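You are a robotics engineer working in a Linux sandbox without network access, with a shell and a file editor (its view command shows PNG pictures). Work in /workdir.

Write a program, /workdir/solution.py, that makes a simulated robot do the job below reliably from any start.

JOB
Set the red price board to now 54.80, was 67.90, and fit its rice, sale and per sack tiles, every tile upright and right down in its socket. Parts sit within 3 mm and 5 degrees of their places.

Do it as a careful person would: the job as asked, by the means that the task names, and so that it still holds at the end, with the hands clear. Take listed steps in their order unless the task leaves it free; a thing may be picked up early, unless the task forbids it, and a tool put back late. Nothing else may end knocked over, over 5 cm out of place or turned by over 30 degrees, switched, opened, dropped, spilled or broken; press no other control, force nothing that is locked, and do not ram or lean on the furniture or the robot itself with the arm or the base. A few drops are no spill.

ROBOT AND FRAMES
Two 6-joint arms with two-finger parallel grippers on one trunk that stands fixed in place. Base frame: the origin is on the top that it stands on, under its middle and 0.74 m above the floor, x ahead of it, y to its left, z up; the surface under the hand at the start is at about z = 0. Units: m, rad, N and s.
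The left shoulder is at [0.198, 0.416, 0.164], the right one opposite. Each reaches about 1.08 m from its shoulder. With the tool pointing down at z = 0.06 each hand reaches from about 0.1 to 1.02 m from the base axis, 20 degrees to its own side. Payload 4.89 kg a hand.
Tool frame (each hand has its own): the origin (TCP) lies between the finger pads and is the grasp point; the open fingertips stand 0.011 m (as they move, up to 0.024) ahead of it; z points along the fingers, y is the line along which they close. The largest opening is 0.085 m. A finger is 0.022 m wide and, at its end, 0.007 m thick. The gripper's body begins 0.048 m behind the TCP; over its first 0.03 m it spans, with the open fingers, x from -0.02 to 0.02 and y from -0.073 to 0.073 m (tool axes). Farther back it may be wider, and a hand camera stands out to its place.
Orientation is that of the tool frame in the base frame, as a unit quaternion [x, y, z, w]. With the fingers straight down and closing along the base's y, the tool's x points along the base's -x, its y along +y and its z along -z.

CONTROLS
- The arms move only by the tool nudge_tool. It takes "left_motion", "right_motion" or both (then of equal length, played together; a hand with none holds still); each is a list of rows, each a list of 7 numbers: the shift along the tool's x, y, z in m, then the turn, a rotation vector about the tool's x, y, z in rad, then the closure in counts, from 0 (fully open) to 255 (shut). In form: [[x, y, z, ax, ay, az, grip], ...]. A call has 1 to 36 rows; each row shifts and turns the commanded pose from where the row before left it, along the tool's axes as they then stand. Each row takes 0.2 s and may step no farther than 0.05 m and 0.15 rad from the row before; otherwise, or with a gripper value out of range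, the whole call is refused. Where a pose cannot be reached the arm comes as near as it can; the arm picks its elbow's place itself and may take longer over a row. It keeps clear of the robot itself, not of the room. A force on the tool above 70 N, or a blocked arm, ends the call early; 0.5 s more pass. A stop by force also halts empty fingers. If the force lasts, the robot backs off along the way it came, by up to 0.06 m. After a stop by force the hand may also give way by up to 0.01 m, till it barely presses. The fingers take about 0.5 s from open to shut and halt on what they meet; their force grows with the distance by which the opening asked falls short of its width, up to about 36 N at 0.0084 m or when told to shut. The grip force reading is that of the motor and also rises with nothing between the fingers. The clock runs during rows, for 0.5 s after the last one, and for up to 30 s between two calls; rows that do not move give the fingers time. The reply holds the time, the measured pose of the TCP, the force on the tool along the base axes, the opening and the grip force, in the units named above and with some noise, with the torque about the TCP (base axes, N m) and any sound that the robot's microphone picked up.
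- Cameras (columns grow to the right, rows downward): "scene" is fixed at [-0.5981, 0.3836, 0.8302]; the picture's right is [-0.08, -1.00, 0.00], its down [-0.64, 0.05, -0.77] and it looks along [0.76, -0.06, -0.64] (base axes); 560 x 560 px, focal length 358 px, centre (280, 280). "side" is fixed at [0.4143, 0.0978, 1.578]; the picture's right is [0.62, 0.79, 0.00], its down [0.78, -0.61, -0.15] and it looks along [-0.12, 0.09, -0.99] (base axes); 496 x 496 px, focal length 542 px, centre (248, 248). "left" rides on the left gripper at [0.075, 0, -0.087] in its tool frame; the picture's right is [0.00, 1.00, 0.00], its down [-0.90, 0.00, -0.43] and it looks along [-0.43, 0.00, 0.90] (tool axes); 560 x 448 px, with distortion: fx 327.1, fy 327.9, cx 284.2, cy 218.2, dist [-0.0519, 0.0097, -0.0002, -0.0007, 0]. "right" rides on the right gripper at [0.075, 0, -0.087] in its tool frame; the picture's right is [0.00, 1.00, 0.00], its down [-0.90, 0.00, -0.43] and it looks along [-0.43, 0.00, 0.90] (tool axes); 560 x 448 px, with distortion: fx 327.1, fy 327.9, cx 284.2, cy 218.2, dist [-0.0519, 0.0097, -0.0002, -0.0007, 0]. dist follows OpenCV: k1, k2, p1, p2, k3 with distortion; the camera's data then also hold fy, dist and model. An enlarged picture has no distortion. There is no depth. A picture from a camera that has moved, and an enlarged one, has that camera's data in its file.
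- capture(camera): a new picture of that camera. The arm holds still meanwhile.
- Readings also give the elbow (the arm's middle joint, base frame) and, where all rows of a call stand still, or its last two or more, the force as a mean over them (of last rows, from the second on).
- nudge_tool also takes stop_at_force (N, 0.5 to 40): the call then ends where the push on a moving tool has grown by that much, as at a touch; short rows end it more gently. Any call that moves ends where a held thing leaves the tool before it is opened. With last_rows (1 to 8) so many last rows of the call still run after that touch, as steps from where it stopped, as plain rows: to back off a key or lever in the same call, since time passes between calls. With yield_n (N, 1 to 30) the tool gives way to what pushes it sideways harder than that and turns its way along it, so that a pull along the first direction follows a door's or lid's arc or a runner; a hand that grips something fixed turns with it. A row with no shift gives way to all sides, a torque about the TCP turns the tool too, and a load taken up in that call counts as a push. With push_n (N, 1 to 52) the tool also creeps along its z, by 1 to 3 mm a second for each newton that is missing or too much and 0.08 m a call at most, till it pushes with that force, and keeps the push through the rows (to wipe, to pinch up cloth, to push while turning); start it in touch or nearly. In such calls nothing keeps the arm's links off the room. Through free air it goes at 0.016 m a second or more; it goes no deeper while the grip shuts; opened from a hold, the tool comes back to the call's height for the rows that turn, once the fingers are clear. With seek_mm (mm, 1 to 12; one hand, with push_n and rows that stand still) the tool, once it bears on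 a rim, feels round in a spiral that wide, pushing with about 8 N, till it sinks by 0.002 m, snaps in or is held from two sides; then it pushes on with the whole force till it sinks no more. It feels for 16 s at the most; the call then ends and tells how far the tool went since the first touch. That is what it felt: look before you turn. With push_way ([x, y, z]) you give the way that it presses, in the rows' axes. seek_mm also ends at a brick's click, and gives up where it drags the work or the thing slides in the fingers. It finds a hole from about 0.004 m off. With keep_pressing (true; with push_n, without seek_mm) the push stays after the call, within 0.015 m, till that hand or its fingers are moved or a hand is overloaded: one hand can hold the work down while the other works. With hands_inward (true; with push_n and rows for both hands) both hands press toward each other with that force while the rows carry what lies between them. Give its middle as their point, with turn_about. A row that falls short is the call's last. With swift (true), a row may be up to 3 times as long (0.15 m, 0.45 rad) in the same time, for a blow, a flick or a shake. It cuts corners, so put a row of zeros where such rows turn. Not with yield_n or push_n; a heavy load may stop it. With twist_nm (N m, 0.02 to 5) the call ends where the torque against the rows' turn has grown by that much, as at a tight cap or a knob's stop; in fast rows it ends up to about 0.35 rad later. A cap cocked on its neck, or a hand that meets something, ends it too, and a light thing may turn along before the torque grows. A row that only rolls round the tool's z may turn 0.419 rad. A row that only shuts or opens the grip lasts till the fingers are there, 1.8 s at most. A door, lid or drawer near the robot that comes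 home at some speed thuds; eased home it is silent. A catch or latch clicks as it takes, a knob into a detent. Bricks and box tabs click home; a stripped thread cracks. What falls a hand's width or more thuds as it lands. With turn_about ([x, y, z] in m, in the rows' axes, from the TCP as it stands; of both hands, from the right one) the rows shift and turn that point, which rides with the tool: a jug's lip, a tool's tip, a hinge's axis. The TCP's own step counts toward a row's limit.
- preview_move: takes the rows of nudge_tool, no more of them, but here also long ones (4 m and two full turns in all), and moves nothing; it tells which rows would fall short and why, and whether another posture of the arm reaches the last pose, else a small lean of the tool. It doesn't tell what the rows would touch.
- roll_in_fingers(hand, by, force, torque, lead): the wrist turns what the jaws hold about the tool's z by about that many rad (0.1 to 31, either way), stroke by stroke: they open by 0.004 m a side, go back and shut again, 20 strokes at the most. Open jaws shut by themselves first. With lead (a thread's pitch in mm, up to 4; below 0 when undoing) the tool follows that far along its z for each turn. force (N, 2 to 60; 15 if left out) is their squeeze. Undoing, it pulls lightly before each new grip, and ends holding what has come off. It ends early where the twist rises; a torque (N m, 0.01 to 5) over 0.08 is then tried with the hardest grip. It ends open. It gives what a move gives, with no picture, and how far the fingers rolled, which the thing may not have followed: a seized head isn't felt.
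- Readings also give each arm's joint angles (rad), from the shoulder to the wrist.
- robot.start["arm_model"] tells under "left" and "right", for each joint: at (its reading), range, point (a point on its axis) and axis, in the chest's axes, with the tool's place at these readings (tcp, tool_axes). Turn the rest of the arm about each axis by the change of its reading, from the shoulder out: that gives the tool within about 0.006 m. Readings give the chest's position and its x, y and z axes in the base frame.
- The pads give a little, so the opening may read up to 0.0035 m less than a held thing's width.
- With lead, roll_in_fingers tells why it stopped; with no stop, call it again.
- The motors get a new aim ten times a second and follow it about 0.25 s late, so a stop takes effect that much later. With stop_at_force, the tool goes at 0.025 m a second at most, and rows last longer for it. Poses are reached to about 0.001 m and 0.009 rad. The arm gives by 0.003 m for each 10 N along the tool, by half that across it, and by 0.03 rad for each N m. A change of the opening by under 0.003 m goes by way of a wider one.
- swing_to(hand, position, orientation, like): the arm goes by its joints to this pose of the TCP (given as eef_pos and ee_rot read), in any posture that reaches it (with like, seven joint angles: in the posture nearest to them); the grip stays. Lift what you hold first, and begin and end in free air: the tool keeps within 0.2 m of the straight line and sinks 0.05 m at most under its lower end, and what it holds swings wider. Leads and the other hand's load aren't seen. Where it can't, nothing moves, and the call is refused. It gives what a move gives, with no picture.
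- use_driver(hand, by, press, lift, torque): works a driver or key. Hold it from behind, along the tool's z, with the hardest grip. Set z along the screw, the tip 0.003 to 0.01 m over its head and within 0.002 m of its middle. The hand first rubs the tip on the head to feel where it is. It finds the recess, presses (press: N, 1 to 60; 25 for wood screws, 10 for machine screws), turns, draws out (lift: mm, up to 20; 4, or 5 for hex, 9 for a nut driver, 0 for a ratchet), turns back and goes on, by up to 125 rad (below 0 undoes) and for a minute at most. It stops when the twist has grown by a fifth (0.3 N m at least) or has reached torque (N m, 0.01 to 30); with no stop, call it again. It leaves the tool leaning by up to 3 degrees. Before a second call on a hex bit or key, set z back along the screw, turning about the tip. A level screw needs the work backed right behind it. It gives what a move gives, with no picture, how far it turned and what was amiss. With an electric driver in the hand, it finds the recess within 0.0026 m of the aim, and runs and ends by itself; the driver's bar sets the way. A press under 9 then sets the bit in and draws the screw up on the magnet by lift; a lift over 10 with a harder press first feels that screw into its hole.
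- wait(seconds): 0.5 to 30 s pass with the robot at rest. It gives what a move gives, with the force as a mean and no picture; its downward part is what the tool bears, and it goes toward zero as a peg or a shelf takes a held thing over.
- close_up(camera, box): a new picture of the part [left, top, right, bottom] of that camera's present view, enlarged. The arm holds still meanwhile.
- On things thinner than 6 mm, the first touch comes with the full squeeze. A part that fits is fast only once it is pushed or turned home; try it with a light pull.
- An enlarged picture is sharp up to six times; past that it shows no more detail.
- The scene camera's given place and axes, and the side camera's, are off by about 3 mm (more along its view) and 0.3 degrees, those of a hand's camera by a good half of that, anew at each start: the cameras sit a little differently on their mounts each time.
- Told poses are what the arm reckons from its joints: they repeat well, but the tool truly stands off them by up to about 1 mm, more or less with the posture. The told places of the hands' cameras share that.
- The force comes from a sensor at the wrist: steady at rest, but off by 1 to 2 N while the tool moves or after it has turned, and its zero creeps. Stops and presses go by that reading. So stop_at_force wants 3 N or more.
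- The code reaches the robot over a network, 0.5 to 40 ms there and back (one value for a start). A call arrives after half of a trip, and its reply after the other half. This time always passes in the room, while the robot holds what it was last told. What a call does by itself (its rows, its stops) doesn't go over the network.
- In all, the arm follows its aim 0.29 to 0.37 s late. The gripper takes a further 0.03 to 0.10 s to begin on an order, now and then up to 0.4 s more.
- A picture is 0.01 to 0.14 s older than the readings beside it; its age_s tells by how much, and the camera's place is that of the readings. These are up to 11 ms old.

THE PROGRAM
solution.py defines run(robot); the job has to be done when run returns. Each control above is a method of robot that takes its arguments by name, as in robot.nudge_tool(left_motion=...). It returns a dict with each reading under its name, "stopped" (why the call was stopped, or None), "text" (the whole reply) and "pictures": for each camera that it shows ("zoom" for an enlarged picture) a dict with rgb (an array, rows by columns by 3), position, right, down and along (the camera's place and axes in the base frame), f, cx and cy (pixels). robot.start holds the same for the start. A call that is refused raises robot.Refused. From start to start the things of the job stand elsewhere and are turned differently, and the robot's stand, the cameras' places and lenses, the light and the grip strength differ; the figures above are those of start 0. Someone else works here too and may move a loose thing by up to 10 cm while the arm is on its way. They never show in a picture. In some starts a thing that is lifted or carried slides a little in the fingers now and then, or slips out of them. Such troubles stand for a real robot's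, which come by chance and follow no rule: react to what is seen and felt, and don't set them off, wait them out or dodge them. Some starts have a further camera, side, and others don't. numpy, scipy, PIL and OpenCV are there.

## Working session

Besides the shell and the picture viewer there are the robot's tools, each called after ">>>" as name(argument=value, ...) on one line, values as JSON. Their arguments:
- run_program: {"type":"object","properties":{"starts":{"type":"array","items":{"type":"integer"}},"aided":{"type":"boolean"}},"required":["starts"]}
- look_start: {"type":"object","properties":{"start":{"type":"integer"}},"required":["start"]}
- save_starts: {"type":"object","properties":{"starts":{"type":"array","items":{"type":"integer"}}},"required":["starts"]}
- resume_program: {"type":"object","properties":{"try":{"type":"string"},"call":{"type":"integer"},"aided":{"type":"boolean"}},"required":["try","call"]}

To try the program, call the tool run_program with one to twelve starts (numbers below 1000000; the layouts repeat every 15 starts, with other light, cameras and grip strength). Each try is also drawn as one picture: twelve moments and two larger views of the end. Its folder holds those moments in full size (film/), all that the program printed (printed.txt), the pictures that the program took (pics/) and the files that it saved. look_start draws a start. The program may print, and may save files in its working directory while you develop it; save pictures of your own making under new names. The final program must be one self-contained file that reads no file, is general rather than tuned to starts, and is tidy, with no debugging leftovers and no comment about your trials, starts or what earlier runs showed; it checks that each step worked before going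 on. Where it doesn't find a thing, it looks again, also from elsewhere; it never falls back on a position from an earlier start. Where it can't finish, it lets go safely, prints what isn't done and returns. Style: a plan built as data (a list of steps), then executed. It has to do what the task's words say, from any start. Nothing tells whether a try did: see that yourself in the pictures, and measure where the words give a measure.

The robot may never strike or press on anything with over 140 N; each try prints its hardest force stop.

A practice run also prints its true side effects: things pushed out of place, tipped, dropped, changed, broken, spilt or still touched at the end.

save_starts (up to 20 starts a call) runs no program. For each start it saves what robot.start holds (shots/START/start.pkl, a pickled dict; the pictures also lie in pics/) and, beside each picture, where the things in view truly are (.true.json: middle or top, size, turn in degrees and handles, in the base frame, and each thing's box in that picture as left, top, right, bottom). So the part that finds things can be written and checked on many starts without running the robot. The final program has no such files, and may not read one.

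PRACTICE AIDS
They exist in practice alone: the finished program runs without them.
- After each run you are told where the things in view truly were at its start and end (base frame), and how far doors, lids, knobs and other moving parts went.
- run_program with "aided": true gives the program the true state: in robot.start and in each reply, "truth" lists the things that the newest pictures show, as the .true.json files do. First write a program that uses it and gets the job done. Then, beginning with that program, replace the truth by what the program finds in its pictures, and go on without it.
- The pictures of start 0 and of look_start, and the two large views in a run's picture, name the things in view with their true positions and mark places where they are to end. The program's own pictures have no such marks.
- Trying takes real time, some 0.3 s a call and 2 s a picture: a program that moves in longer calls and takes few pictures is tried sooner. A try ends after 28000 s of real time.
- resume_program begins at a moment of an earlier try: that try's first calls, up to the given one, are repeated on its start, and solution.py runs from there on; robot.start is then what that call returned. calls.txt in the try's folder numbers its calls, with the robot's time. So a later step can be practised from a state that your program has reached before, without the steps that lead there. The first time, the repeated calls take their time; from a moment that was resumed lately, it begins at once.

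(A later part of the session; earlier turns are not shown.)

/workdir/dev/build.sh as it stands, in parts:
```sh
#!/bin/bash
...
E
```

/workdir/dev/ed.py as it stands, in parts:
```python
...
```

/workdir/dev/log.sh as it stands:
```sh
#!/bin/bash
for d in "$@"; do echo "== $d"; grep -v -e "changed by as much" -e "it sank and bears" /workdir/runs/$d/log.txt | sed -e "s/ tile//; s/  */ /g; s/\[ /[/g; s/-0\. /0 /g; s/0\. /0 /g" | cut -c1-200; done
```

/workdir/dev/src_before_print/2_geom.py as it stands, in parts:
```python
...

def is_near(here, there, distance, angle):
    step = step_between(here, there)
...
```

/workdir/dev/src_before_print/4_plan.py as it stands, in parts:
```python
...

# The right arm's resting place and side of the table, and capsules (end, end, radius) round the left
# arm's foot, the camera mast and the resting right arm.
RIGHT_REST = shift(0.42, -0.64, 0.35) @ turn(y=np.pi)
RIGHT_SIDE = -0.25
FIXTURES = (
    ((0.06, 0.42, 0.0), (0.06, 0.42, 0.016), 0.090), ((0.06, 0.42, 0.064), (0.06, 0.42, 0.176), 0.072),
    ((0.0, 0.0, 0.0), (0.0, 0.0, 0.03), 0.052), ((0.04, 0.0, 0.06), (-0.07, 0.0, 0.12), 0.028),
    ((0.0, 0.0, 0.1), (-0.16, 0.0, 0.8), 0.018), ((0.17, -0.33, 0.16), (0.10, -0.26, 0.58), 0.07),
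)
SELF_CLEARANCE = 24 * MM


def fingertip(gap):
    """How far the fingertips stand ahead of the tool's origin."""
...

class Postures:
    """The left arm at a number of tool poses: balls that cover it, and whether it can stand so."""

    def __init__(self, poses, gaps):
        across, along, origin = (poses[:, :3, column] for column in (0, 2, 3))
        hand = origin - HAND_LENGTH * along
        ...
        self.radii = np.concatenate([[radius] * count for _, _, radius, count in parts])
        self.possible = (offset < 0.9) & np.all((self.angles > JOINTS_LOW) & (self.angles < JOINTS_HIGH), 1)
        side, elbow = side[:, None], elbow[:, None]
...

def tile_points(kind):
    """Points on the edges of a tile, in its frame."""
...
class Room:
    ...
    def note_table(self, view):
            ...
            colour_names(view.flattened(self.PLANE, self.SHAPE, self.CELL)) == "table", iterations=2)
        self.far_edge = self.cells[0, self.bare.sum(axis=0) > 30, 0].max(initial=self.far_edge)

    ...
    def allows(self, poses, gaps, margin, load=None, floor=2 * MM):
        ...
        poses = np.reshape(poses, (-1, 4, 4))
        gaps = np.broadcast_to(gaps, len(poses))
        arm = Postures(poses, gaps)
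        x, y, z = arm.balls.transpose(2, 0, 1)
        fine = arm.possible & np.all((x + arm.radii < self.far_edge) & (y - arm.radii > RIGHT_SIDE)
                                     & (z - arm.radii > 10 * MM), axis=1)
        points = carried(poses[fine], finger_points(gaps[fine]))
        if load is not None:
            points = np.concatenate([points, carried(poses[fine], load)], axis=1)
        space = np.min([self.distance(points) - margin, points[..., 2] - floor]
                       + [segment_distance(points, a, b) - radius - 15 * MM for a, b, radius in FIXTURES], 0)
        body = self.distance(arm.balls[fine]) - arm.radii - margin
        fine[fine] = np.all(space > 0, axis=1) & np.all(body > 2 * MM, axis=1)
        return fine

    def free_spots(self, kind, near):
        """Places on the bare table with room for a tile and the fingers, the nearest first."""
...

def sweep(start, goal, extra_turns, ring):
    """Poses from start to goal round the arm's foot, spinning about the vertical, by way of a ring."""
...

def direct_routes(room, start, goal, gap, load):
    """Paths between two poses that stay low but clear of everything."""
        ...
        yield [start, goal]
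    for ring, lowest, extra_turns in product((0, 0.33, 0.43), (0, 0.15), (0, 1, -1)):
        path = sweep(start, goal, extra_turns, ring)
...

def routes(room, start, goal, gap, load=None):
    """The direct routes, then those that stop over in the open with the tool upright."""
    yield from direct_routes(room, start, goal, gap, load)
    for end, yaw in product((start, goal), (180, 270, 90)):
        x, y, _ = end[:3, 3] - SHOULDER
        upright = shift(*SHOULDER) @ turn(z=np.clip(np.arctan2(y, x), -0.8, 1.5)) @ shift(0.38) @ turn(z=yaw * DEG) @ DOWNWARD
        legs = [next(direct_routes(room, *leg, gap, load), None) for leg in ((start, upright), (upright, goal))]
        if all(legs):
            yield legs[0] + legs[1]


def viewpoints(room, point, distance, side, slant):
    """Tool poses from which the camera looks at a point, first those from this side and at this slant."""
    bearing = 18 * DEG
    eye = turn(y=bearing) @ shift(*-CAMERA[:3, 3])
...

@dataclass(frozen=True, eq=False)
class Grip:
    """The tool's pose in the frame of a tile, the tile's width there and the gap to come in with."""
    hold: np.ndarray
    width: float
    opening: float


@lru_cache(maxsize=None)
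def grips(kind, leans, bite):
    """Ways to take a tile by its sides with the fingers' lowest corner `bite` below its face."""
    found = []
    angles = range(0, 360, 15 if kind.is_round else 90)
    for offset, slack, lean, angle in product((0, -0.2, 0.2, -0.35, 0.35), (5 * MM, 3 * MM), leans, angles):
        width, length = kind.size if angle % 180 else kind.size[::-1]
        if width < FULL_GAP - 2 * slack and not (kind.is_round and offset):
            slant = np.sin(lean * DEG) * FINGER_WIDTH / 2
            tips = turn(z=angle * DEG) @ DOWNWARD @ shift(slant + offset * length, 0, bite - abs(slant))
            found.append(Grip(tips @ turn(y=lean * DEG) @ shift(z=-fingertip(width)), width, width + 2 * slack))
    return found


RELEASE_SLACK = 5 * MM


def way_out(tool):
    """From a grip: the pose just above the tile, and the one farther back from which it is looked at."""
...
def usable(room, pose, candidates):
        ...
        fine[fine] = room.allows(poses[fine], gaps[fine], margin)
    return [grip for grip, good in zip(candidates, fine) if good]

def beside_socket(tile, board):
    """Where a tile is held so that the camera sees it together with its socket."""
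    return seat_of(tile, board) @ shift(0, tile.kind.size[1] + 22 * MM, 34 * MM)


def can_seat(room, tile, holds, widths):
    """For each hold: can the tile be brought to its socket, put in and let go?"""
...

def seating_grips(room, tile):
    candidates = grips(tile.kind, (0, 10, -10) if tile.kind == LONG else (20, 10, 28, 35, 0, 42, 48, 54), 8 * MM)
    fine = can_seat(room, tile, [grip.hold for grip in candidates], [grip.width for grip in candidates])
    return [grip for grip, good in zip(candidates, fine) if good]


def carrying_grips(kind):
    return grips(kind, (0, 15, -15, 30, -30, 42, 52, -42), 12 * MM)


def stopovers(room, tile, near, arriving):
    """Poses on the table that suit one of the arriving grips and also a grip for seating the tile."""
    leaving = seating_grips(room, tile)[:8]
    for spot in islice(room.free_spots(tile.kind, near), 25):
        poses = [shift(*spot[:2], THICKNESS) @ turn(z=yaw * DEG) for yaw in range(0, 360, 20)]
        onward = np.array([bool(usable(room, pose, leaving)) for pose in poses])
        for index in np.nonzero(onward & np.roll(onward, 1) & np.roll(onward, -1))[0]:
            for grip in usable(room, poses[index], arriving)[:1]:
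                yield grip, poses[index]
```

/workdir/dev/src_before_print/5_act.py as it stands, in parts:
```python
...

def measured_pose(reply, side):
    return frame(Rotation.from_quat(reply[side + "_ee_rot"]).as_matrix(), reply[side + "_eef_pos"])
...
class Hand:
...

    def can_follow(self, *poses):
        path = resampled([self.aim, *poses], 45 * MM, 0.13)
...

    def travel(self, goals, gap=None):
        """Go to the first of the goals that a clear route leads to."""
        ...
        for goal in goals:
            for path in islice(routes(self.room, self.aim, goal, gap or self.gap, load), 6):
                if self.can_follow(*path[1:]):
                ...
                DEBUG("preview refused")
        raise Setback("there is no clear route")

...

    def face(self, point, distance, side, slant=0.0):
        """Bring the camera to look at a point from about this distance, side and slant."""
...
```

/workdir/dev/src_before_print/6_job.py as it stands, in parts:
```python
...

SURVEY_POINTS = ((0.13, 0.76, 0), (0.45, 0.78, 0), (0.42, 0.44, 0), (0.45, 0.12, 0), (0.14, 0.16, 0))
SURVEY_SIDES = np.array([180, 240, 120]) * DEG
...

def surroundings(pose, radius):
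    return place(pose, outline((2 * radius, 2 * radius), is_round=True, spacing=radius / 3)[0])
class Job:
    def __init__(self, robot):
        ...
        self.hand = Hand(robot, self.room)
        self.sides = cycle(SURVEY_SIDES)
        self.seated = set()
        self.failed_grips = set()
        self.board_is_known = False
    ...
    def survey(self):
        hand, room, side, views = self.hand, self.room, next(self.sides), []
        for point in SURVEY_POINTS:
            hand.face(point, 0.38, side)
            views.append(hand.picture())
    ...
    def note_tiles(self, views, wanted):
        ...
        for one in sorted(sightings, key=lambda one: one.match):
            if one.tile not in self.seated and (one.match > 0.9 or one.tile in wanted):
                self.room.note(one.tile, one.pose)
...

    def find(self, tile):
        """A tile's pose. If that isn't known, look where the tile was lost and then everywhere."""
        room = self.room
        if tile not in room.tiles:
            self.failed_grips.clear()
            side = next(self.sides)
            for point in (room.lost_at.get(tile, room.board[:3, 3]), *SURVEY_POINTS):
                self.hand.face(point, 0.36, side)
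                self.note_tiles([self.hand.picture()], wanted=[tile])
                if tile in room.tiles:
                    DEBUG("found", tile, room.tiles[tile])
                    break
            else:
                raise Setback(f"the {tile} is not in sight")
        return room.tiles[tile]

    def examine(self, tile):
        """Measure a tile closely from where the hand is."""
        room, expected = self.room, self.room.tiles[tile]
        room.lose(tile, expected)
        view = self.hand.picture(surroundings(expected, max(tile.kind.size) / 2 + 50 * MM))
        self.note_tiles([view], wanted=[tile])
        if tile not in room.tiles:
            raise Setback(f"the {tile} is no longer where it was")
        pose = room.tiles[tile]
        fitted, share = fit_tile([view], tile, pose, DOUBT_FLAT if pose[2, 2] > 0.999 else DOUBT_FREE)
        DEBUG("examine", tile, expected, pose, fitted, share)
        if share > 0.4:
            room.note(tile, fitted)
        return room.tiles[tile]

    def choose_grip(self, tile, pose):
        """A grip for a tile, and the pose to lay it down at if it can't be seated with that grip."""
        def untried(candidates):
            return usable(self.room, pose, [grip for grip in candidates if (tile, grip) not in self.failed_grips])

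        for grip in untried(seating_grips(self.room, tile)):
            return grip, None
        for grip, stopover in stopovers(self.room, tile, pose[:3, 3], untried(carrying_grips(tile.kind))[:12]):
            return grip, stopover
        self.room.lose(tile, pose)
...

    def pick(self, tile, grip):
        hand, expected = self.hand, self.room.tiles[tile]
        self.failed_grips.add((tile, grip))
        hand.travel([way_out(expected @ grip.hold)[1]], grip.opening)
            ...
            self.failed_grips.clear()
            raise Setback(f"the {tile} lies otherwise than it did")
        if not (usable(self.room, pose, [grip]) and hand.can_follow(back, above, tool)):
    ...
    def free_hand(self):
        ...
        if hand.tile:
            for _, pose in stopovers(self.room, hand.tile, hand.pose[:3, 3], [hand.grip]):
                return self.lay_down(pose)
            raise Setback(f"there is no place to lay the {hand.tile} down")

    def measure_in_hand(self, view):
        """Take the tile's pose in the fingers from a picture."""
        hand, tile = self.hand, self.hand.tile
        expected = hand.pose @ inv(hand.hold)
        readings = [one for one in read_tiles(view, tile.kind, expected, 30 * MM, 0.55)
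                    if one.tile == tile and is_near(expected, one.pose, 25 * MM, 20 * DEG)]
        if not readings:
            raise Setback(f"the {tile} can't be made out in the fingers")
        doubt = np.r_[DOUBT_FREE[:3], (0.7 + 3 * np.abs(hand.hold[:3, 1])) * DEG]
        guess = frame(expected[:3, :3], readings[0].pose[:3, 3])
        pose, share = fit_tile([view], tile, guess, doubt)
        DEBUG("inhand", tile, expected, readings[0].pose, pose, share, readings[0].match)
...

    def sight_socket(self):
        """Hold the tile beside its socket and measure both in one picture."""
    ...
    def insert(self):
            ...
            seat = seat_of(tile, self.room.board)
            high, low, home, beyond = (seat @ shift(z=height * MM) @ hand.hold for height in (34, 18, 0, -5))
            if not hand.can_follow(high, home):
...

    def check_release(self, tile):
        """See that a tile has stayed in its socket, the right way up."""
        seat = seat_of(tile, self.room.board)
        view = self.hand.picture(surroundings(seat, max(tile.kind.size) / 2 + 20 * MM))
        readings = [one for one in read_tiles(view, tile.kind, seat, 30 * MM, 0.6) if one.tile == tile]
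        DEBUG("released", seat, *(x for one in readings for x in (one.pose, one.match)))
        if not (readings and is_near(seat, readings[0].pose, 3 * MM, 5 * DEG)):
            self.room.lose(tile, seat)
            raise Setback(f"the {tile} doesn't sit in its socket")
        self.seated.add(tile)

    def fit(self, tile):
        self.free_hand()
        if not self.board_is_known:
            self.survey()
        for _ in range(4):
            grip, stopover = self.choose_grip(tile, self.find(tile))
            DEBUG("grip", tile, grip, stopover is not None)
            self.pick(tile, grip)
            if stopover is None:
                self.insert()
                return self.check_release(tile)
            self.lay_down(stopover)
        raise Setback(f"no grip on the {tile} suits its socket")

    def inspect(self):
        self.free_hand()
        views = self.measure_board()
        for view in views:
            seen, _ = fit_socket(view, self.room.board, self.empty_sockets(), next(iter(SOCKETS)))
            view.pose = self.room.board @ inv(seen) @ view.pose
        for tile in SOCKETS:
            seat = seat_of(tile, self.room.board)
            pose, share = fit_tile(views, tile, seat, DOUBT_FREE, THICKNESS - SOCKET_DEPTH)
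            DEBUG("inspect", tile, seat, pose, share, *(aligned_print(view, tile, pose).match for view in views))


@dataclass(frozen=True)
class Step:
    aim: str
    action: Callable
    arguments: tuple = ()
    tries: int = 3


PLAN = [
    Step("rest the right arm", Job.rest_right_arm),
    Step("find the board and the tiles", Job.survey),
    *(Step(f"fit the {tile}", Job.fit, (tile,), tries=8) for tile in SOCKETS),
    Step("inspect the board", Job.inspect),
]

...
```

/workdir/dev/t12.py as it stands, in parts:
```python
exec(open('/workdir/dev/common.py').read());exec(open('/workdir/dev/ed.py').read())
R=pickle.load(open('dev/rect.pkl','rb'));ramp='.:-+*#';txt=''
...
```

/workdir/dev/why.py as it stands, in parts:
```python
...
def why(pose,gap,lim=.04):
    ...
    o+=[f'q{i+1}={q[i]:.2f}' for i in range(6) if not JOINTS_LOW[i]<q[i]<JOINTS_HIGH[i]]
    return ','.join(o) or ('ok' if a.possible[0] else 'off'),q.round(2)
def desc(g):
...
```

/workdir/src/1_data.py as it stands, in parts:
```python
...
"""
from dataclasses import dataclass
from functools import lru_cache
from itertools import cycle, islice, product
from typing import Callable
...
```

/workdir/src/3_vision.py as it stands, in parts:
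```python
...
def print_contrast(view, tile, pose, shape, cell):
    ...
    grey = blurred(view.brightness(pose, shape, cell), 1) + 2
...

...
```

```bash
cd /workdir && python3 - <<'E'
exec(open('dev/ed.py').read())
sub(V,'(2 * int(4 * MM / cell) + 1,) * 2)','(2 * int(5 * MM / cell) + 1,) * 2)')
cut(P,"# The right arm's resting place",'def fingertip','''# The right arm's resting place and side of the table, and capsules (end, end, radius) round the left
# arm's foot and base, the camera mast and the resting right arm.
RIGHT_REST = shift(0.42, -0.64, 0.35) @ turn(y=np.pi)
RIGHT_SIDE = -0.25
FIXTURES = (
    ((0.06, 0.42, 0.0), (0.06, 0.42, 0.016), 0.090), ((0.06, 0.42, 0.064), (0.06, 0.42, 0.176), 0.072),
    ((0.0, 0.0, 0.0), (0.0, 0.0, 0.03), 0.052), ((0.04, 0.0, 0.06), (-0.07, 0.0, 0.12), 0.028),
    ((0.0, 0.0, 0.1), (-0.16, 0.0, 0.8), 0.018), ((0.17, -0.33, 0.16), (0.10, -0.26, 0.58), 0.07),
)
SELF_CLEARANCE = 18 * MM


''')
sub(P,'''class Postures:
    """The left arm at a number of tool poses: balls that cover it, and whether it can stand so."""
''','''class Postures:
    """The left arm at a number of tool poses: its angles, balls that cover it and the room to spare
    between it and the robot, which is below zero where it can't stand so."""
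''')
cut(P,'        self.possible = (offset','def tile_points','''        self.fingers = carried(poses, finger_points(gaps))
        in_range = (offset < 0.9) & np.all((self.angles > JOINTS_LOW) & (self.angles < JOINTS_HIGH), axis=1)
        side, elbow, beyond_forearm = side[:, None], elbow[:, None], slice(-parts[-1][3])
        upper_arm = ((SHOULDER + 0.038 * side, SHOULDER + 0.156 * side, 0.067),
                     (SHOULDER + 0.138 * side, elbow + 0.138 * side, 0.056),
                     (elbow + 0.027 * side, elbow + 0.157 * side, 0.065))
        self.spare = np.where(in_range, np.min([
            clearance(self.balls, self.radii, FIXTURES) - SELF_CLEARANCE,
            clearance(self.balls[:, beyond_forearm], self.radii[beyond_forearm], upper_arm) - SELF_CLEARANCE,
            clearance(self.fingers[:, ::3], 0, FIXTURES[1:] + upper_arm) - SELF_CLEARANCE,
            clearance(self.fingers, 0, FIXTURES[:1])], axis=0), -1)


''')
sub(P,'class Postures:','''def clearance(balls, radii, capsules):
    """For each row of balls, their least distance from some capsules."""
    return np.min([segment_distance(balls, begin, end) - radius - radii for begin, end, radius in capsules],
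                  axis=(0, 2))


class Postures:''')
sub(P,'''        across, along, origin = (poses''','''        gaps = np.broadcast_to(gaps, len(poses))
        across, along, origin = (poses''')
cut(P,'        gaps = np.broadcast_to(gaps, len(poses))\n        arm =','    def free_spots','''        arm = Postures(poses, gaps)
        x, y, z = arm.balls.transpose(2, 0, 1)
        inside = (x + arm.radii < self.far_edge) & (y - arm.radii > RIGHT_SIDE) & (z - arm.radii > 10 * MM)
        fine = (arm.spare > min(margin, 3 * MM + margin / 3)) & inside.all(axis=1)
        points = arm.fingers
        if load is not None:
            points = np.concatenate([points, carried(poses, load)], axis=1)
            fine &= clearance(points, 0, FIXTURES) > 0
        fine &= np.all((points[..., 2] > floor) & (points[..., 0] < self.far_edge), axis=1)
        fine[fine] = (np.all(self.distance(points[fine]) > margin, axis=1)
                      & np.all(self.distance(arm.balls[fine]) - arm.radii > margin + 2 * MM, axis=1))
        return fine

''')
sub(P,'self.far_edge = self.cells[0, self.bare.sum(axis=0) > 30, 0].max(initial=self.far_edge)','self.far_edge = np.max(self.cells[0, self.bare.sum(axis=0) > 30, 0] - 15 * MM, initial=self.far_edge)')
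cut(P,'def routes(','def viewpoints','''def routes(room, start, goal, gap, load=None):
    """The direct routes, then those by way of the open, where an empty tool is set upright."""
    yield from direct_routes(room, start, goal, gap, load)
    attitude = DOWNWARD if load is None else frame(start[:3, :3], (0, 0, 0))
    for end, yaw in product((start, goal), (180, 270, 90, 0)):
        x, y, _ = end[:3, 3] - SHOULDER
        outward = shift(*SHOULDER) @ turn(z=np.clip(np.arctan2(y, x), -0.8, 1.5))
        stop = outward @ shift(0.38) @ turn(z=yaw * DEG) @ attitude
        legs = [next(direct_routes(room, *leg, gap, load), None) for leg in ((start, stop), (stop, goal))]
        if all(legs):
            yield legs[0] + legs[1]


''')
cut(P,'def can_seat',None,'''def seating_grips(room, tile):
    """The grips with which a tile can be put in and let go, if possible even when it sits askew."""
    candidates = grips(tile.kind, (0, 10, -10, 20) if tile.kind == LONG else SEATING_LEANS, 8 * MM)
    holds, widths = np.array([one.hold for one in candidates]), np.array([one.width for one in candidates])
    seat = seat_of(tile, room.board)
    fine = room.allows(seat @ holds, widths + RELEASE_SLACK, 1 * MM)
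    for pose in (seat @ shift(z=HOVER), beside_socket(tile, room.board)):
        fine[fine] = room.allows(pose @ holds[fine], widths[fine], 6 * MM)
    safe = fine.copy()
    for skew in np.vstack([np.eye(3), -np.eye(3)]) * 4 * DEG:
        safe[safe] = Postures(seat @ turn(*skew) @ holds[safe], widths[safe]).spare > 3 * MM
    found = list(compress(candidates, safe if safe.any() else fine))
    steepest = max(35, min((grip.lean for grip in found), default=0) + 7)
    return [grip for grip in found if grip.lean <= steepest]


def carrying_grips(kind):
    return [grip for bite in (12, 8, 6) for grip in grips(kind, CARRYING_LEANS, bite * MM)]


def stopovers(room, kind, near, arriving, leaving):
    """Poses on the table that suit one of the arriving grips and one of the leaving grips."""
    for spot in islice(room.free_spots(kind, near), 40):
        poses = [shift(*spot[:2], THICKNESS) @ turn(z=yaw * DEG) for yaw in range(0, 360, 20)]
        onward = np.array([bool(usable(room, pose, leaving)) for pose in poses])
        for pose in compress(poses, onward & np.roll(onward, 1) & np.roll(onward, -1)):
            for grip in usable(room, pose, arriving)[:1]:
                yield grip, pose
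''')
sub(P,'    return [grip for grip, good in zip(candidates, fine) if good]','    return list(compress(candidates, fine))')
sub(D,'from itertools import cycle','from itertools import compress, cycle')
sub(P,'RELEASE_SLACK = 5 * MM\n\n\n','')
sub(P,'+ 22 * MM, 34 * MM)','+ 22 * MM, HOVER)')
sub(P,'def sweep(','''SEATING_LEANS = (20, 10, 28, 35, 0, 42, 48, 54, 60)
CARRYING_LEANS = (0, 15, -15, 30, -30, 40, 46, 54, -42)
RELEASE_SLACK = 5 * MM
HOVER = 34 * MM


def sweep(''')
cut(P,'@dataclass(frozen=True, eq=False)','def way_out','''@dataclass(frozen=True, eq=False)
class Grip:
    """The tool's pose in a tile's frame, its lean (degrees), the width held and the gap to come with."""
    hold: np.ndarray
    lean: float
    width: float
    opening: float


@lru_cache(maxsize=None)
def grips(kind, leans, bite):
    """Ways to take a tile by its sides with the fingers' lowest corner `bite` below its face."""
    found = []
    angles = range(0, 360, 15 if kind.is_round else 90)
    offsets = (0,) if kind.is_round else (0, -0.2, 0.2, -0.35, 0.35)
    for offset, slack, lean, angle in product(offsets, (10 * MM, 6 * MM), leans, angles):
        width, length = kind.size if angle % 180 else kind.size[::-1]
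        if width + slack < FULL_GAP:
            slant = np.sin(lean * DEG) * FINGER_WIDTH / 2
            tips = turn(z=angle * DEG) @ DOWNWARD @ shift(slant + offset * length, 0, bite - abs(slant))
            found.append(Grip(tips @ turn(y=lean * DEG) @ shift(z=-fingertip(width)), lean, width, width + slack))
    return found


''')
cut(A,'    def can_follow','    def travel','''    def preview(self, *poses):
        path = resampled([self.aim, *poses], 45 * MM, 0.13)
        path = path[np.linspace(0, len(path) - 1, min(len(path), ROWS_PER_CALL + 1)).astype(int)]
        return self.robot.preview_move(left_motion=rows_along(path, self.asked_gap))["text"]

    def can_follow(self, *poses):
        return "fall short" not in self.preview(*poses)

''')
sub(A,'load), 6):','load), 4):')
cut(J,'SURVEY_POINTS =','def surroundings','''# Where the camera looks, and from which side and at which slant.
SURVEY_POINTS = ((0.13, 0.76, 0), (0.45, 0.78, 0), (0.42, 0.44, 0), (0.45, 0.12, 0), (0.14, 0.16, 0))
SURVEY_VIEWS = np.array([(180, 0), (240, 15), (120, 15)]) * DEG
BOARD_VIEWS = np.array([(270, 28), (180, 0), (110, 28)]) * DEG

# How far a tile may be off the pose that is expected: lying flat, and lying anyhow.
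DOUBT_FLAT = np.array([5 * MM, 5 * MM, 0.02 * MM, 0.02 * DEG, 0.02 * DEG, 10 * DEG])
DOUBT_FREE = np.array([5 * MM, 5 * MM, 5 * MM, 10 * DEG, 10 * DEG, 10 * DEG])


''')
sub(J,'self.sides = cycle(SURVEY_SIDES)','self.survey_views = cycle(SURVEY_VIEWS)')
sub(J,'''hand, room, side, views = self.hand, self.room, next(self.sides), []
        for point in SURVEY_POINTS:
            hand.face(point, 0.38, side)''','''hand, room, views = self.hand, self.room, []
        side, slant = next(self.survey_views)
        for point in SURVEY_POINTS:
            hand.face(point, 0.38, side, slant)''')
sub(J,'one.match > 0.9 or','one.match > SURE_MATCH or')
cut(J,'    def find(','    def pick(','''    def find(self, tile):
        """A tile's pose. If that isn't known, look where the tile was lost and then everywhere."""
        room = self.room
        points = (room.lost_at.get(tile, room.board[:3, 3]), room.board[:3, 3], *SURVEY_POINTS)
        for (side, slant), point in product(SURVEY_VIEWS, points):
            if tile in room.tiles:
                break
            with suppress(NoRoute):
                self.hand.face(point, 0.36, side, slant)
                self.note_tiles([self.hand.picture()], wanted=[tile])
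                DEBUG("search", tile, room.tiles.get(tile))
        if tile not in room.tiles:
            raise Setback(f"the {tile} is not in sight")
        return room.tiles[tile]

    def examine(self, tile):
        """Measure a tile closely from where the hand is."""
        room, expected = self.room, self.room.tiles[tile]
        room.lose(tile, expected)
        view = self.hand.picture(surroundings(expected, max(tile.kind.size) / 2 + 50 * MM))
        self.note_tiles([view], wanted=[tile])
        pose = measure_tile(view, tile, room.tiles.pop(tile, expected), DOUBT_FREE)
        if pose is None:
            raise Setback(f"the {tile} is no longer where it was")
        flat = shift(*pose[:2, 3], THICKNESS) @ turn(z=yaw_of(pose))
        if is_near(pose, flat, 4 * MM, 10 * DEG):
            pose = fit_tile(view, tile, flat, DOUBT_FLAT).pose
        DEBUG("examine", tile, expected, pose)
        room.note(tile, pose)
        return pose

    def choose_grip(self, tile, pose):
        """A grip for a tile, and the pose to lay it down at if it can't be seated with that grip."""
        failed = [grip for grip, at in self.failed_grips if is_near(at, pose, 5 * MM, 10 * DEG)]

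        def untried(candidates):
            return sorted(usable(self.room, pose, candidates), key=failed.count)

        seating = seating_grips(self.room, tile)
        for grip in untried(seating):
            if grip not in failed and len(failed) < 3:
                return grip, None
        carrying = untried(carrying_grips(tile.kind))[:12]
        for grip, stopover in stopovers(self.room, tile.kind, pose[:3, 3], carrying, seating[:8]):
            return grip, stopover
        self.room.lose(tile, pose)
        raise Setback(f"there is no way to grip the {tile}")

''')
sub(J,'self.failed_grips = set()','self.failed_grips = []')
sub(J,'self.failed_grips.add((tile, grip))','self.failed_grips.append((grip, expected))')
sub(J,'''            self.failed_grips.clear()
            raise Setback(f"the {tile} lies''','''            raise Setback(f"the {tile} lies''')
sub(J,'''            for _, pose in stopovers(self.room, hand.tile, hand.pose[:3, 3], [hand.grip]):
                return self.lay_down(pose)
''','''            for leaving in (seating_grips(self.room, hand.tile)[:8], [hand.grip]):
                places = stopovers(self.room, hand.tile.kind, hand.pose[:3, 3], [hand.grip], leaving)
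                for _, pose in islice(places, 8):
                    with suppress(NoRoute):
                        return self.lay_down(pose)
''')
cut(J,'    def measure_in_hand','    def sight_socket','''    def measure_in_hand(self, view):
        """Take the tile's pose in the fingers from a picture. Flat sides lie flush on the pads."""
        hand, tile = self.hand, self.hand.tile
        play = 1 + 6 * np.abs(hand.hold[:3, 1]) + 10 * UP * tile.kind.is_round
        pose = measure_tile(view, tile, hand.pose @ inv(hand.hold), np.r_[DOUBT_FREE[:3], play * DEG])
        if pose is None:
            raise Setback(f"the {tile} can't be made out in the fingers")
        DEBUG("inhand", tile, hand.pose @ inv(hand.hold), pose)
        hand.hold = inv(pose) @ hand.pose

''')
sub(J,'''(seat @ shift(z=height * MM) @ hand.hold for height in (34, 18, 0, -5))''','''(seat @ shift(z=z) @ hand.hold for z in (HOVER, 18 * MM, 0, -5 * MM))''')
cut(J,'    def check_release','    def fit(','''    def check_release(self, tile):
        """See that a tile has stayed in its socket: the right way up, level and right down."""
        seat = seat_of(tile, self.room.board)
        view = self.hand.picture(surroundings(seat, max(tile.kind.size) / 2 + 20 * MM))
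        pose = measure_tile(view, tile, seat, DOUBT_FREE)
        DEBUG("released", seat, pose)
        if pose is None or not is_near(seat, pose, 2.7 * MM, 5 * DEG):
            self.room.lose(tile, seat)
            raise Setback(f"the {tile} doesn't sit right down in its socket")
        self.seated.add(tile)

''')
cut(J,'    def fit(',None,'''    def fit(self, tile):
        if tile in self.seated:
            return
        self.free_hand()
        if not self.board_is_known:
            self.survey()
        for _ in range(4):
            grip, stopover = self.choose_grip(tile, self.find(tile))
            DEBUG("grip", tile, grip, stopover is not None)
            self.pick(tile, grip)
            if stopover is None:
                self.insert()
                self.check_release(tile)
                return
            self.lay_down(stopover)
        raise Setback(f"no grip on the {tile} suits its socket")

    def inspect(self):
        """Read the whole board from several sides; a tile that isn't in its place counts as not seated."""
        self.free_hand()
        views = self.measure_board()
        sightings = [one for view in views for one in tiles_in(view, self.room.board)]
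        for tile in SOCKETS:
            seat = seat_of(tile, self.room.board)
            DEBUG("inspect", tile, seat, *(one.pose for one in sightings if one.tile == tile))
            if sum(one.tile == tile and is_near(seat, one.pose, 3 * MM, 5 * DEG) for one in sightings) < 2:
                self.seated.discard(tile)
                self.room.lose(tile, seat)
        if self.empty_sockets():
            raise Setback("not in place: " + ", ".join(map(str, self.empty_sockets())))

    def withdraw(self):
        """Leave the hand empty and well above the table."""
        self.free_hand()
        self.hand.face(SURVEY_POINTS[1], 0.38, *SURVEY_VIEWS[0])


# ---------------------------------------------------------------------------------------------------
# The plan
# ---------------------------------------------------------------------------------------------------

@dataclass(frozen=True)
class Step:
    """A step of the plan. Where an essential one fails, the steps after it aren't begun."""
    aim: str
    action: Callable
    arguments: tuple = ()
    tries: int = 3
    essential: bool = False


PLAN = [
    Step("rest the right arm", Job.rest_right_arm, essential=True),
    Step("find the board and the tiles", Job.survey, essential=True),
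    *(Step(f"fit the {tile}", Job.fit, (tile,), tries=8) for tile in SOCKETS),
    Step("see that the board reads right", Job.inspect, tries=1),
    Step("take the hand away", Job.withdraw),
]
ROUNDS = 1


def succeeds(job, step):
    for _ in range(step.tries):
        try:
            step.action(job, *step.arguments)
            return True
        except (Setback, job.robot.Refused) as trouble:
            print(f"Trying to {step.aim}: {trouble}")
    return False


def carry_out(job, plan):
    """Run through a plan; returns the steps that are not done."""
    undone = []
    for number, step in enumerate(plan):
        if not succeeds(job, step):
            if step.essential:
                return undone + plan[number:]
            undone.append(step)
    return undone


def run(robot):
    job = Job(robot)
    for _ in range(ROUNDS):
        undone = carry_out(job, PLAN)
        if not undone:
            print(f"The board reads now {PRICE_NOW}, was {PRICE_WAS}, and all its tiles are in.")
            return
    for step in undone:
        print(f"Not done: {step.aim}")
''')
sub(A,'def measured_pose','''class NoRoute(Setback):
    """No clear way leads to a pose; nothing has moved."""


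def measured_pose''')
sub(A,'raise Setback("there is no clear route")','raise NoRoute("there is no clear route")')
sub(A,'slant=0.0','slant')
sub(D,'from dataclasses','from contextlib import suppress\nfrom dataclasses')
sub(G,'def is_near','''def yaw_of(pose):
    return np.arctan2(pose[1, 0], pose[0, 0])


def is_near''')
sub(V,'np.arctan2(rough[1, 0], rough[0, 0])','yaw_of(rough)')
E
dev/build.sh; sed -i 's/grep -v -e "changed by as much"/grep -v -e "~force" -e "   fit" -e "changed by as much"/' dev/log.sh
cat > dev/tp4.py <<'E'
exec(open('/workdir/dev/tp1.py').read())
def go(room,a,b,gap,load=None):
    p=next(routes(room,a,b,gap,load),None)
    return None if p is None else len(resampled(p,.045,.13))
def play(room,tag):
    job=Job.__new__(Job);job.room=room;job.failed_grips=[];t0=time.time();out=[]
    at=viewpoints(room,room.board[:3,3],.33,*BOARD_VIEWS[-1])[0]
    for t in SOCKETS:
        s=t.mark+':'
        try:
            for _ in range(3):
                p=room.tiles[t];g,so=job.choose_grip(t,p);back=way_out(p@g.hold)[1];a=go(room,at,back,g.opening);room.lose(t,p)
                load=place(inv(g.hold),tile_points(t.kind));to=beside_socket(t,room.board)@g.hold if so is None else way_out(so@g.hold)[1]
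                b=go(room,back,to,g.width,load);s+=f'{desc(g)[0]}/{g.lean}'+('' if a and b else f' NOROUTE{a,b}')+('>' if so is not None else '');at=to
                if so is None: break
                room.note(t,so)
            at=seat_of(t,room.board)@shift(z=HOVER)@g.hold
        except Setback as e: s+=f'FAIL{p[:2,3].round(3).tolist()}{yaw_of(p)/DEG:.0f}'
        room.note(t,seat_of(t,room.board));out.append(s)
    print(tag,round(time.time()-t0),' '.join(out),flush=True)
if __name__=='__main__':
    for k in range(15): play(make(k),k)
E
python3 dev/tp4.py
```

```text
undefined set() unused {'_tb'}
0 2 5:270/20 4:270/28 8:270/20 0:270/20 6:270/42 7:270/30>270/48 9:180/54 0:180/42 rice:0/10 sale:165/20 per sack:180/35
1 5 5:270/20 4:270/28 8:180/35 0:270/20 6:270/42 7:180/40>270/48 9:270/54 0:270/30>270/48 NOROUTE(4, None) rice:0/10 sale:180/20 per sack:180/35
2 2 5:0/20 4:270/20 8:270/20 0:270/28 6:270/28 7:270/35 9:270/42 0:0/-30>270/48 rice:0/0 sale:0/20 per sack:270/54
3 2 5:0/20 4:270/20 8:270/20 0:270/28 6:270/28 7:270/35 9:270/42 0:270/48 rice:0/0 sale:225/10 per sack:270/54
4 3 5:0/20 4:270/20 8:270/20 0:270/28 6:270/28 7:0/30>270/35 9:270/42 0:180/30>270/48 rice:0/0 sale:195/20 per sack:90/0>270/54
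5 2 5:0/20 4:0/35 8:0/15>270/20 0:270/28 6:270/28 7:0/30>270/35 9:270/42 0:270/48 rice:180/0 sale:0/20 per sack:270/54
6 7 5:270/20 4:270/28 8:0/15>270/20 0:270/20 6:0/0>270/42 7:90/54 NOROUTE(12, None)>270/48 9:0/0>180/54 0:0/0>180/42 rice:0/10 sale:165/20 per sack:180/35
7 6 5:0/20 4:0/35 8:270/20 0:270/28 6:0/0>270/28 7:270/35 9:270/42 0:270/48 NOROUTE(None, None) rice:0/0 sale:0/20 per sack:270/54
8 2 5:270/20 4:270/20 8:270/20 0:270/20 6:270/42 7:270/48 9:180/54 0:270/42 rice:0/10 sale:165/20 per sack:180/35
9 3 5:0/20 4:270/20 8:270/20 0:270/28 6:270/28 7:90/30>270/35 9:180/30>270/42 0:0/40>270/48 rice:0/0 sale:0/20 per sack:270/54
10 2 5:270/20 4:270/28 8:270/20 0:270/20 6:270/42 7:180/40>270/48 9:270/54 0:180/42 rice:0/10 sale:165/20 per sack:180/35
11 3 5:270/20 4:270/28 8:180/-15>270/20 0:270/20 6:270/42 7:0/15>270/42 9:0/0>180/54 0:180/42 rice:0/10 sale:165/20 per sack:180/35
12 2 5:270/20 4:270/28 8:270/20 0:270/20 6:270/42 7:270/48 9:0/0>180/54 0:270/48 rice:0/10 sale:165/20 per sack:180/35
13 3 5:270/20 4:270/28 8:270/20 0:270/20 6:270/42 7:270/48 9:270/-15>270/54 0:270/48 rice:0/10 sale:195/20 per sack:180/35
14 2 5:0/20 4:0/35 8:270/20 0:270/28 6:270/28 7:270/35 9:270/42 0:0/0>270/48 rice:0/0 sale:195/20 per sack:0/0>270/54
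```

```bash
cd /workdir && sed -i "s/a.possible\[0\]/a.spare[0]>0/" dev/why.py && cat > dev/tp5.py <<'E'
exec(open('/workdir/dev/tp4.py').read().split("if __name__")[0])
def go(room,a,b,gap,load=None):
    p=next(routes(room,a,b,gap,load),None)
    if p is None:
        for e in (a,b):
            print('  end',e[:3,3].round(3),e[:3,2],why(e,gap),[(round(Postures((shift(z=z)@e)[None],gap).spare[0]*1e3),int(room.allows(shift(z=z)@e,gap,.005,load)[0])) for z in np.arange(0,.2,.03)])
    return p and 1
for k in map(int,sys.argv[1:]): play(make(k),k)
E
python3 dev/tp5.py 1 6 7
```

```text
  end [-0.02  0.17  0.09] [ 0.73  0.13 -0.67] ('ok', array([ 1.96,  0.01,  2.38,  1.86,  2.25, -0.81])) [(49, 1), (58, 1), (67, 1), (64, 1), (62, 1), (60, 1), (59, 1)]
  end [0.27 0.33 0.11] [-0.47  0.   -0.88] ('ok', array([-0.15, -0.29,  2.39,  1.61,  1.64, -0.14])) [(82, 1), (87, 1), (84, 1), (85, 1), (92, 1), (103, 1), (119, 1)]
1 5 5:270/20 4:270/28 8:180/35 0:270/20 6:270/42 7:180/40>270/48 9:270/54 0:270/30>270/48 NOROUTE(1, None) rice:0/10 sale:180/20 per sack:180/35
  end [0.15 0.24 0.08] [-0.3   0.75 -0.59] ('ok', array([ 0.8 ,  0.1 ,  2.3 ,  1.49,  1.88, -0.23])) [(82, 1), (82, 1), (74, 1), (72, 1), (75, 1), (83, 1), (96, 1)]
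  end [0.04 0.18 0.08] [ 0.8  -0.14 -0.59] ('ok', array([ 1.93, -0.05,  2.69,  2.39,  2.49, -1.27])) [(37, 1), (50, 1), (65, 1), (83, 1), (91, 1), (91, 1), (91, 1)]
6 7 5:270/20 4:270/28 8:0/15>270/20 0:270/20 6:0/0>270/42 7:90/54 NOROUTE(1, None)>270/48 9:0/0>180/54 0:0/0>180/42 rice:0/10 sale:165/20 per sack:180/35
  end [0.21 0.48 0.09] [-0.37  0.   -0.93] ('ok', array([-0.81, -0.61,  2.62,  1.74,  1.85, -0.78])) [(24, 1), (25, 1), (26, 1), (27, 1), (31, 1), (43, 1), (60, 1)]
  end [0.17 0.22 0.09] [-0.62 -0.42 -0.67] ('sh-f1:23,up-f1:37', array([-0.15, -0.3 ,  2.56,  1.47,  1.24,  0.31])) [(5, 1), (-8, 0), (-16, 0), (-20, 0), (-11, 0), (3, 0), (23, 1)]
  end [0.17 0.22 0.09] [-0.62 -0.42 -0.67] ('sh-f1:25,up-f1:39', array([-0.15, -0.3 ,  2.56,  1.47,  1.24,  0.31])) [(7, 1), (-5, 0), (-11, 0), (-15, 0), (-7, 0), (6, 1), (25, 1)]
  end [0.28 0.43 0.12] [-0.47  0.   -0.88] ('ok', array([-0.46, -0.31,  2.4 ,  1.65,  1.78, -0.41])) [(92, 1), (89, 1), (86, 1), (88, 1), (95, 1), (107, 1), (122, 1)]
7 6 5:0/20 4:0/35 8:270/20 0:270/28 6:0/0>270/28 7:270/35 9:270/42 0:270/48 NOROUTE(None, None) rice:0/0 sale:0/20 per sack:270/54
```

```bash
cd /workdir && python3 - <<'E'
exec(open('dev/ed.py').read())
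sub(P,'''        arm = Postures(poses, gaps)
        x, y, z''','''        arm, margin = Postures(poses, gaps), np.broadcast_to(margin, len(poses))
        x, y, z''')
sub(P,'arm.spare > min(margin, 3 * MM + margin / 3)','arm.spare > np.minimum(margin, 3 * MM + margin / 3)')
cut(P,'        fine[fine] = (np.all(self.distance(points[fine])','        return fine','''        body = self.distance(arm.balls[fine]) - arm.radii - 2 * MM
        fine[fine] = np.hstack([self.distance(points[fine]), body]).min(axis=1) > margin[fine]
''')
cut(P,'def direct_routes','    for ring, lowest','''def clear_steps(room, path, gap, load, ends):
    """A path in short steps, and which of them are clear; the margin is narrow only near the ends."""
    steps = resampled(path, 12 * MM, 4 * DEG)[1:]
    away = np.min([norm(steps[:, :3, 3] - end[:3, 3], axis=1) for end in ends], axis=0)
    return steps, room.allows(steps, gap, np.minimum(3 * MM + 0.2 * away, 18 * MM), load, CLUTTER_HEIGHT)


def direct_routes(room, start, goal, gap, load):
    """Paths between two poses that stay low but clear of everything."""
    def is_clear(path):
        return clear_steps(room, path, gap, load, (start, goal))[1].all()

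    if is_near(start, goal, 30 * MM, 20 * DEG) and is_clear([start, goal]):
        yield [start, goal]
''')
cut(P,'def routes(','def viewpoints','''def searched_routes(room, start, goal, gap, load):
    """Paths found by growing two trees, one from each end, towards random poses until they meet."""
    def joints(pose):
        return Postures(pose[None], gap).angles[0]

    def grow(tree, target):
        wanted = joints(target)
        branch = min(tree, key=lambda node: norm(node[0] - wanted))[1]
        steps, fine = clear_steps(room, [branch[-1], target], gap, load, (start, goal))
        reached = len(steps) if fine.all() else fine.argmin() - 1
        if reached > 0:
            branch = [*branch, steps[reached - 1]]
            tree.append((joints(branch[-1]), branch))
        return branch

    def shortened(path):
        for last in range(len(path) - 1, 0, -1):
            if last == 1 or clear_steps(room, [path[0], path[last]], gap, load, (start, goal))[1].all():
                return [path[0], *shortened(path[last:])]
        return path

    random = np.random.default_rng(0)
    trees = [[(joints(end), [end])] for end in (start, goal)]
    for first in islice(cycle((0, 1)), 400):
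        attitude = turn(*random.normal(0, (0.2, 0.2, 0))) @ turn(z=random.normal(0, 1.5)) @ (start, goal)[first]
        target = frame(attitude[:3, :3], random.uniform((-0.1, -0.1, 0.1), (0.6, 1.0, 0.25)))
        one = grow(trees[first], target)
        other = grow(trees[1 - first], one[-1])
        if is_near(one[-1], other[-1], MM, DEG):
            path = one + other[-2::-1]
            yield shortened(path[::-1] if first else path)


def routes(room, start, goal, gap, load=None):
    yield from islice(direct_routes(room, start, goal, gap, load), 2)
    yield from islice(searched_routes(room, start, goal, gap, load), 2)


''')
sub(A,'islice(routes(self.room, self.aim, goal, gap or self.gap, load), 4)','routes(self.room, self.aim, goal, gap or self.gap, load)')
E
dev/build.sh; sed -i "s/+('' if a and b else f' NOROUTE{a,b}')/+(f' NOROUTE{a,b}' if not(a and b) else f' long{a,b}' if max(a,b)>60 else '')/" dev/tp4.py; python3 dev/tp4.py
```

```text
undefined set() unused {'_tb'}
0 2 5:270/20 4:270/28 8:270/20 0:270/20 6:270/42 7:270/30>270/48 9:180/54 0:180/42 rice:0/10 sale:165/20 per sack:180/35
1 3 5:270/20 4:270/28 8:180/35 0:270/20 6:270/42 7:180/40>270/48 9:270/54 0:270/30>270/48 rice:0/10 sale:180/20 per sack:180/35
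2 2 5:0/20 4:270/20 8:270/20 0:270/28 6:270/28 7:270/35 9:270/42 0:0/-30>270/48 rice:0/0 sale:0/20 per sack:270/54
3 2 5:0/20 4:270/20 8:270/20 0:270/28 6:270/28 7:270/35 9:270/42 0:270/48 rice:0/0 sale:225/10 per sack:270/54
4 3 5:0/20 4:270/20 8:270/20 0:270/28 6:270/28 7:0/30>270/35 9:270/42 0:180/30>270/48 rice:0/0 sale:195/20 per sack:90/0>270/54
5 2 5:0/20 4:0/35 8:0/15>270/20 0:270/28 6:270/28 7:0/30>270/35 9:270/42 0:270/48 rice:180/0 sale:0/20 per sack:270/54
6 5 5:270/20 4:270/28 8:0/15>270/20 0:270/20 6:0/0>270/42 7:90/54>270/48 9:0/0>180/54 0:0/0>180/42 rice:0/10 sale:165/20 per sack:180/35
7 3 5:0/20 4:0/35 8:270/20 0:270/28 6:0/0>270/28 7:270/35 9:270/42 0:270/48 rice:0/0 sale:0/20 per sack:270/54
8 2 5:270/20 4:270/20 8:270/20 0:270/20 6:270/42 7:270/48 9:180/54 0:270/42 rice:0/10 sale:165/20 per sack:180/35
9 3 5:0/20 4:270/20 8:270/20 0:270/28 6:270/28 7:90/30>270/35 9:180/30>270/42 0:0/40>270/48 rice:0/0 sale:0/20 per sack:270/54
10 2 5:270/20 4:270/28 8:270/20 0:270/20 6:270/42 7:180/40>270/48 9:270/54 0:180/42 rice:0/10 sale:165/20 per sack:180/35
11 3 5:270/20 4:270/28 8:180/-15>270/20 0:270/20 6:270/42 7:0/15>270/42 9:0/0>180/54 0:180/42 rice:0/10 sale:165/20 per sack:180/35
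12 2 5:270/20 4:270/28 8:270/20 0:270/20 6:270/42 7:270/48 9:0/0>180/54 0:270/48 rice:0/10 sale:165/20 per sack:180/35
13 3 5:270/20 4:270/28 8:270/20 0:270/20 6:270/42 7:270/48 9:270/-15>270/54 0:270/48 rice:0/10 sale:195/20 per sack:180/35
14 3 5:0/20 4:0/35 8:270/20 0:270/28 6:270/28 7:270/35 9:270/42 0:0/0>270/48 rice:0/0 sale:195/20 per sack:0/0>270/54
```

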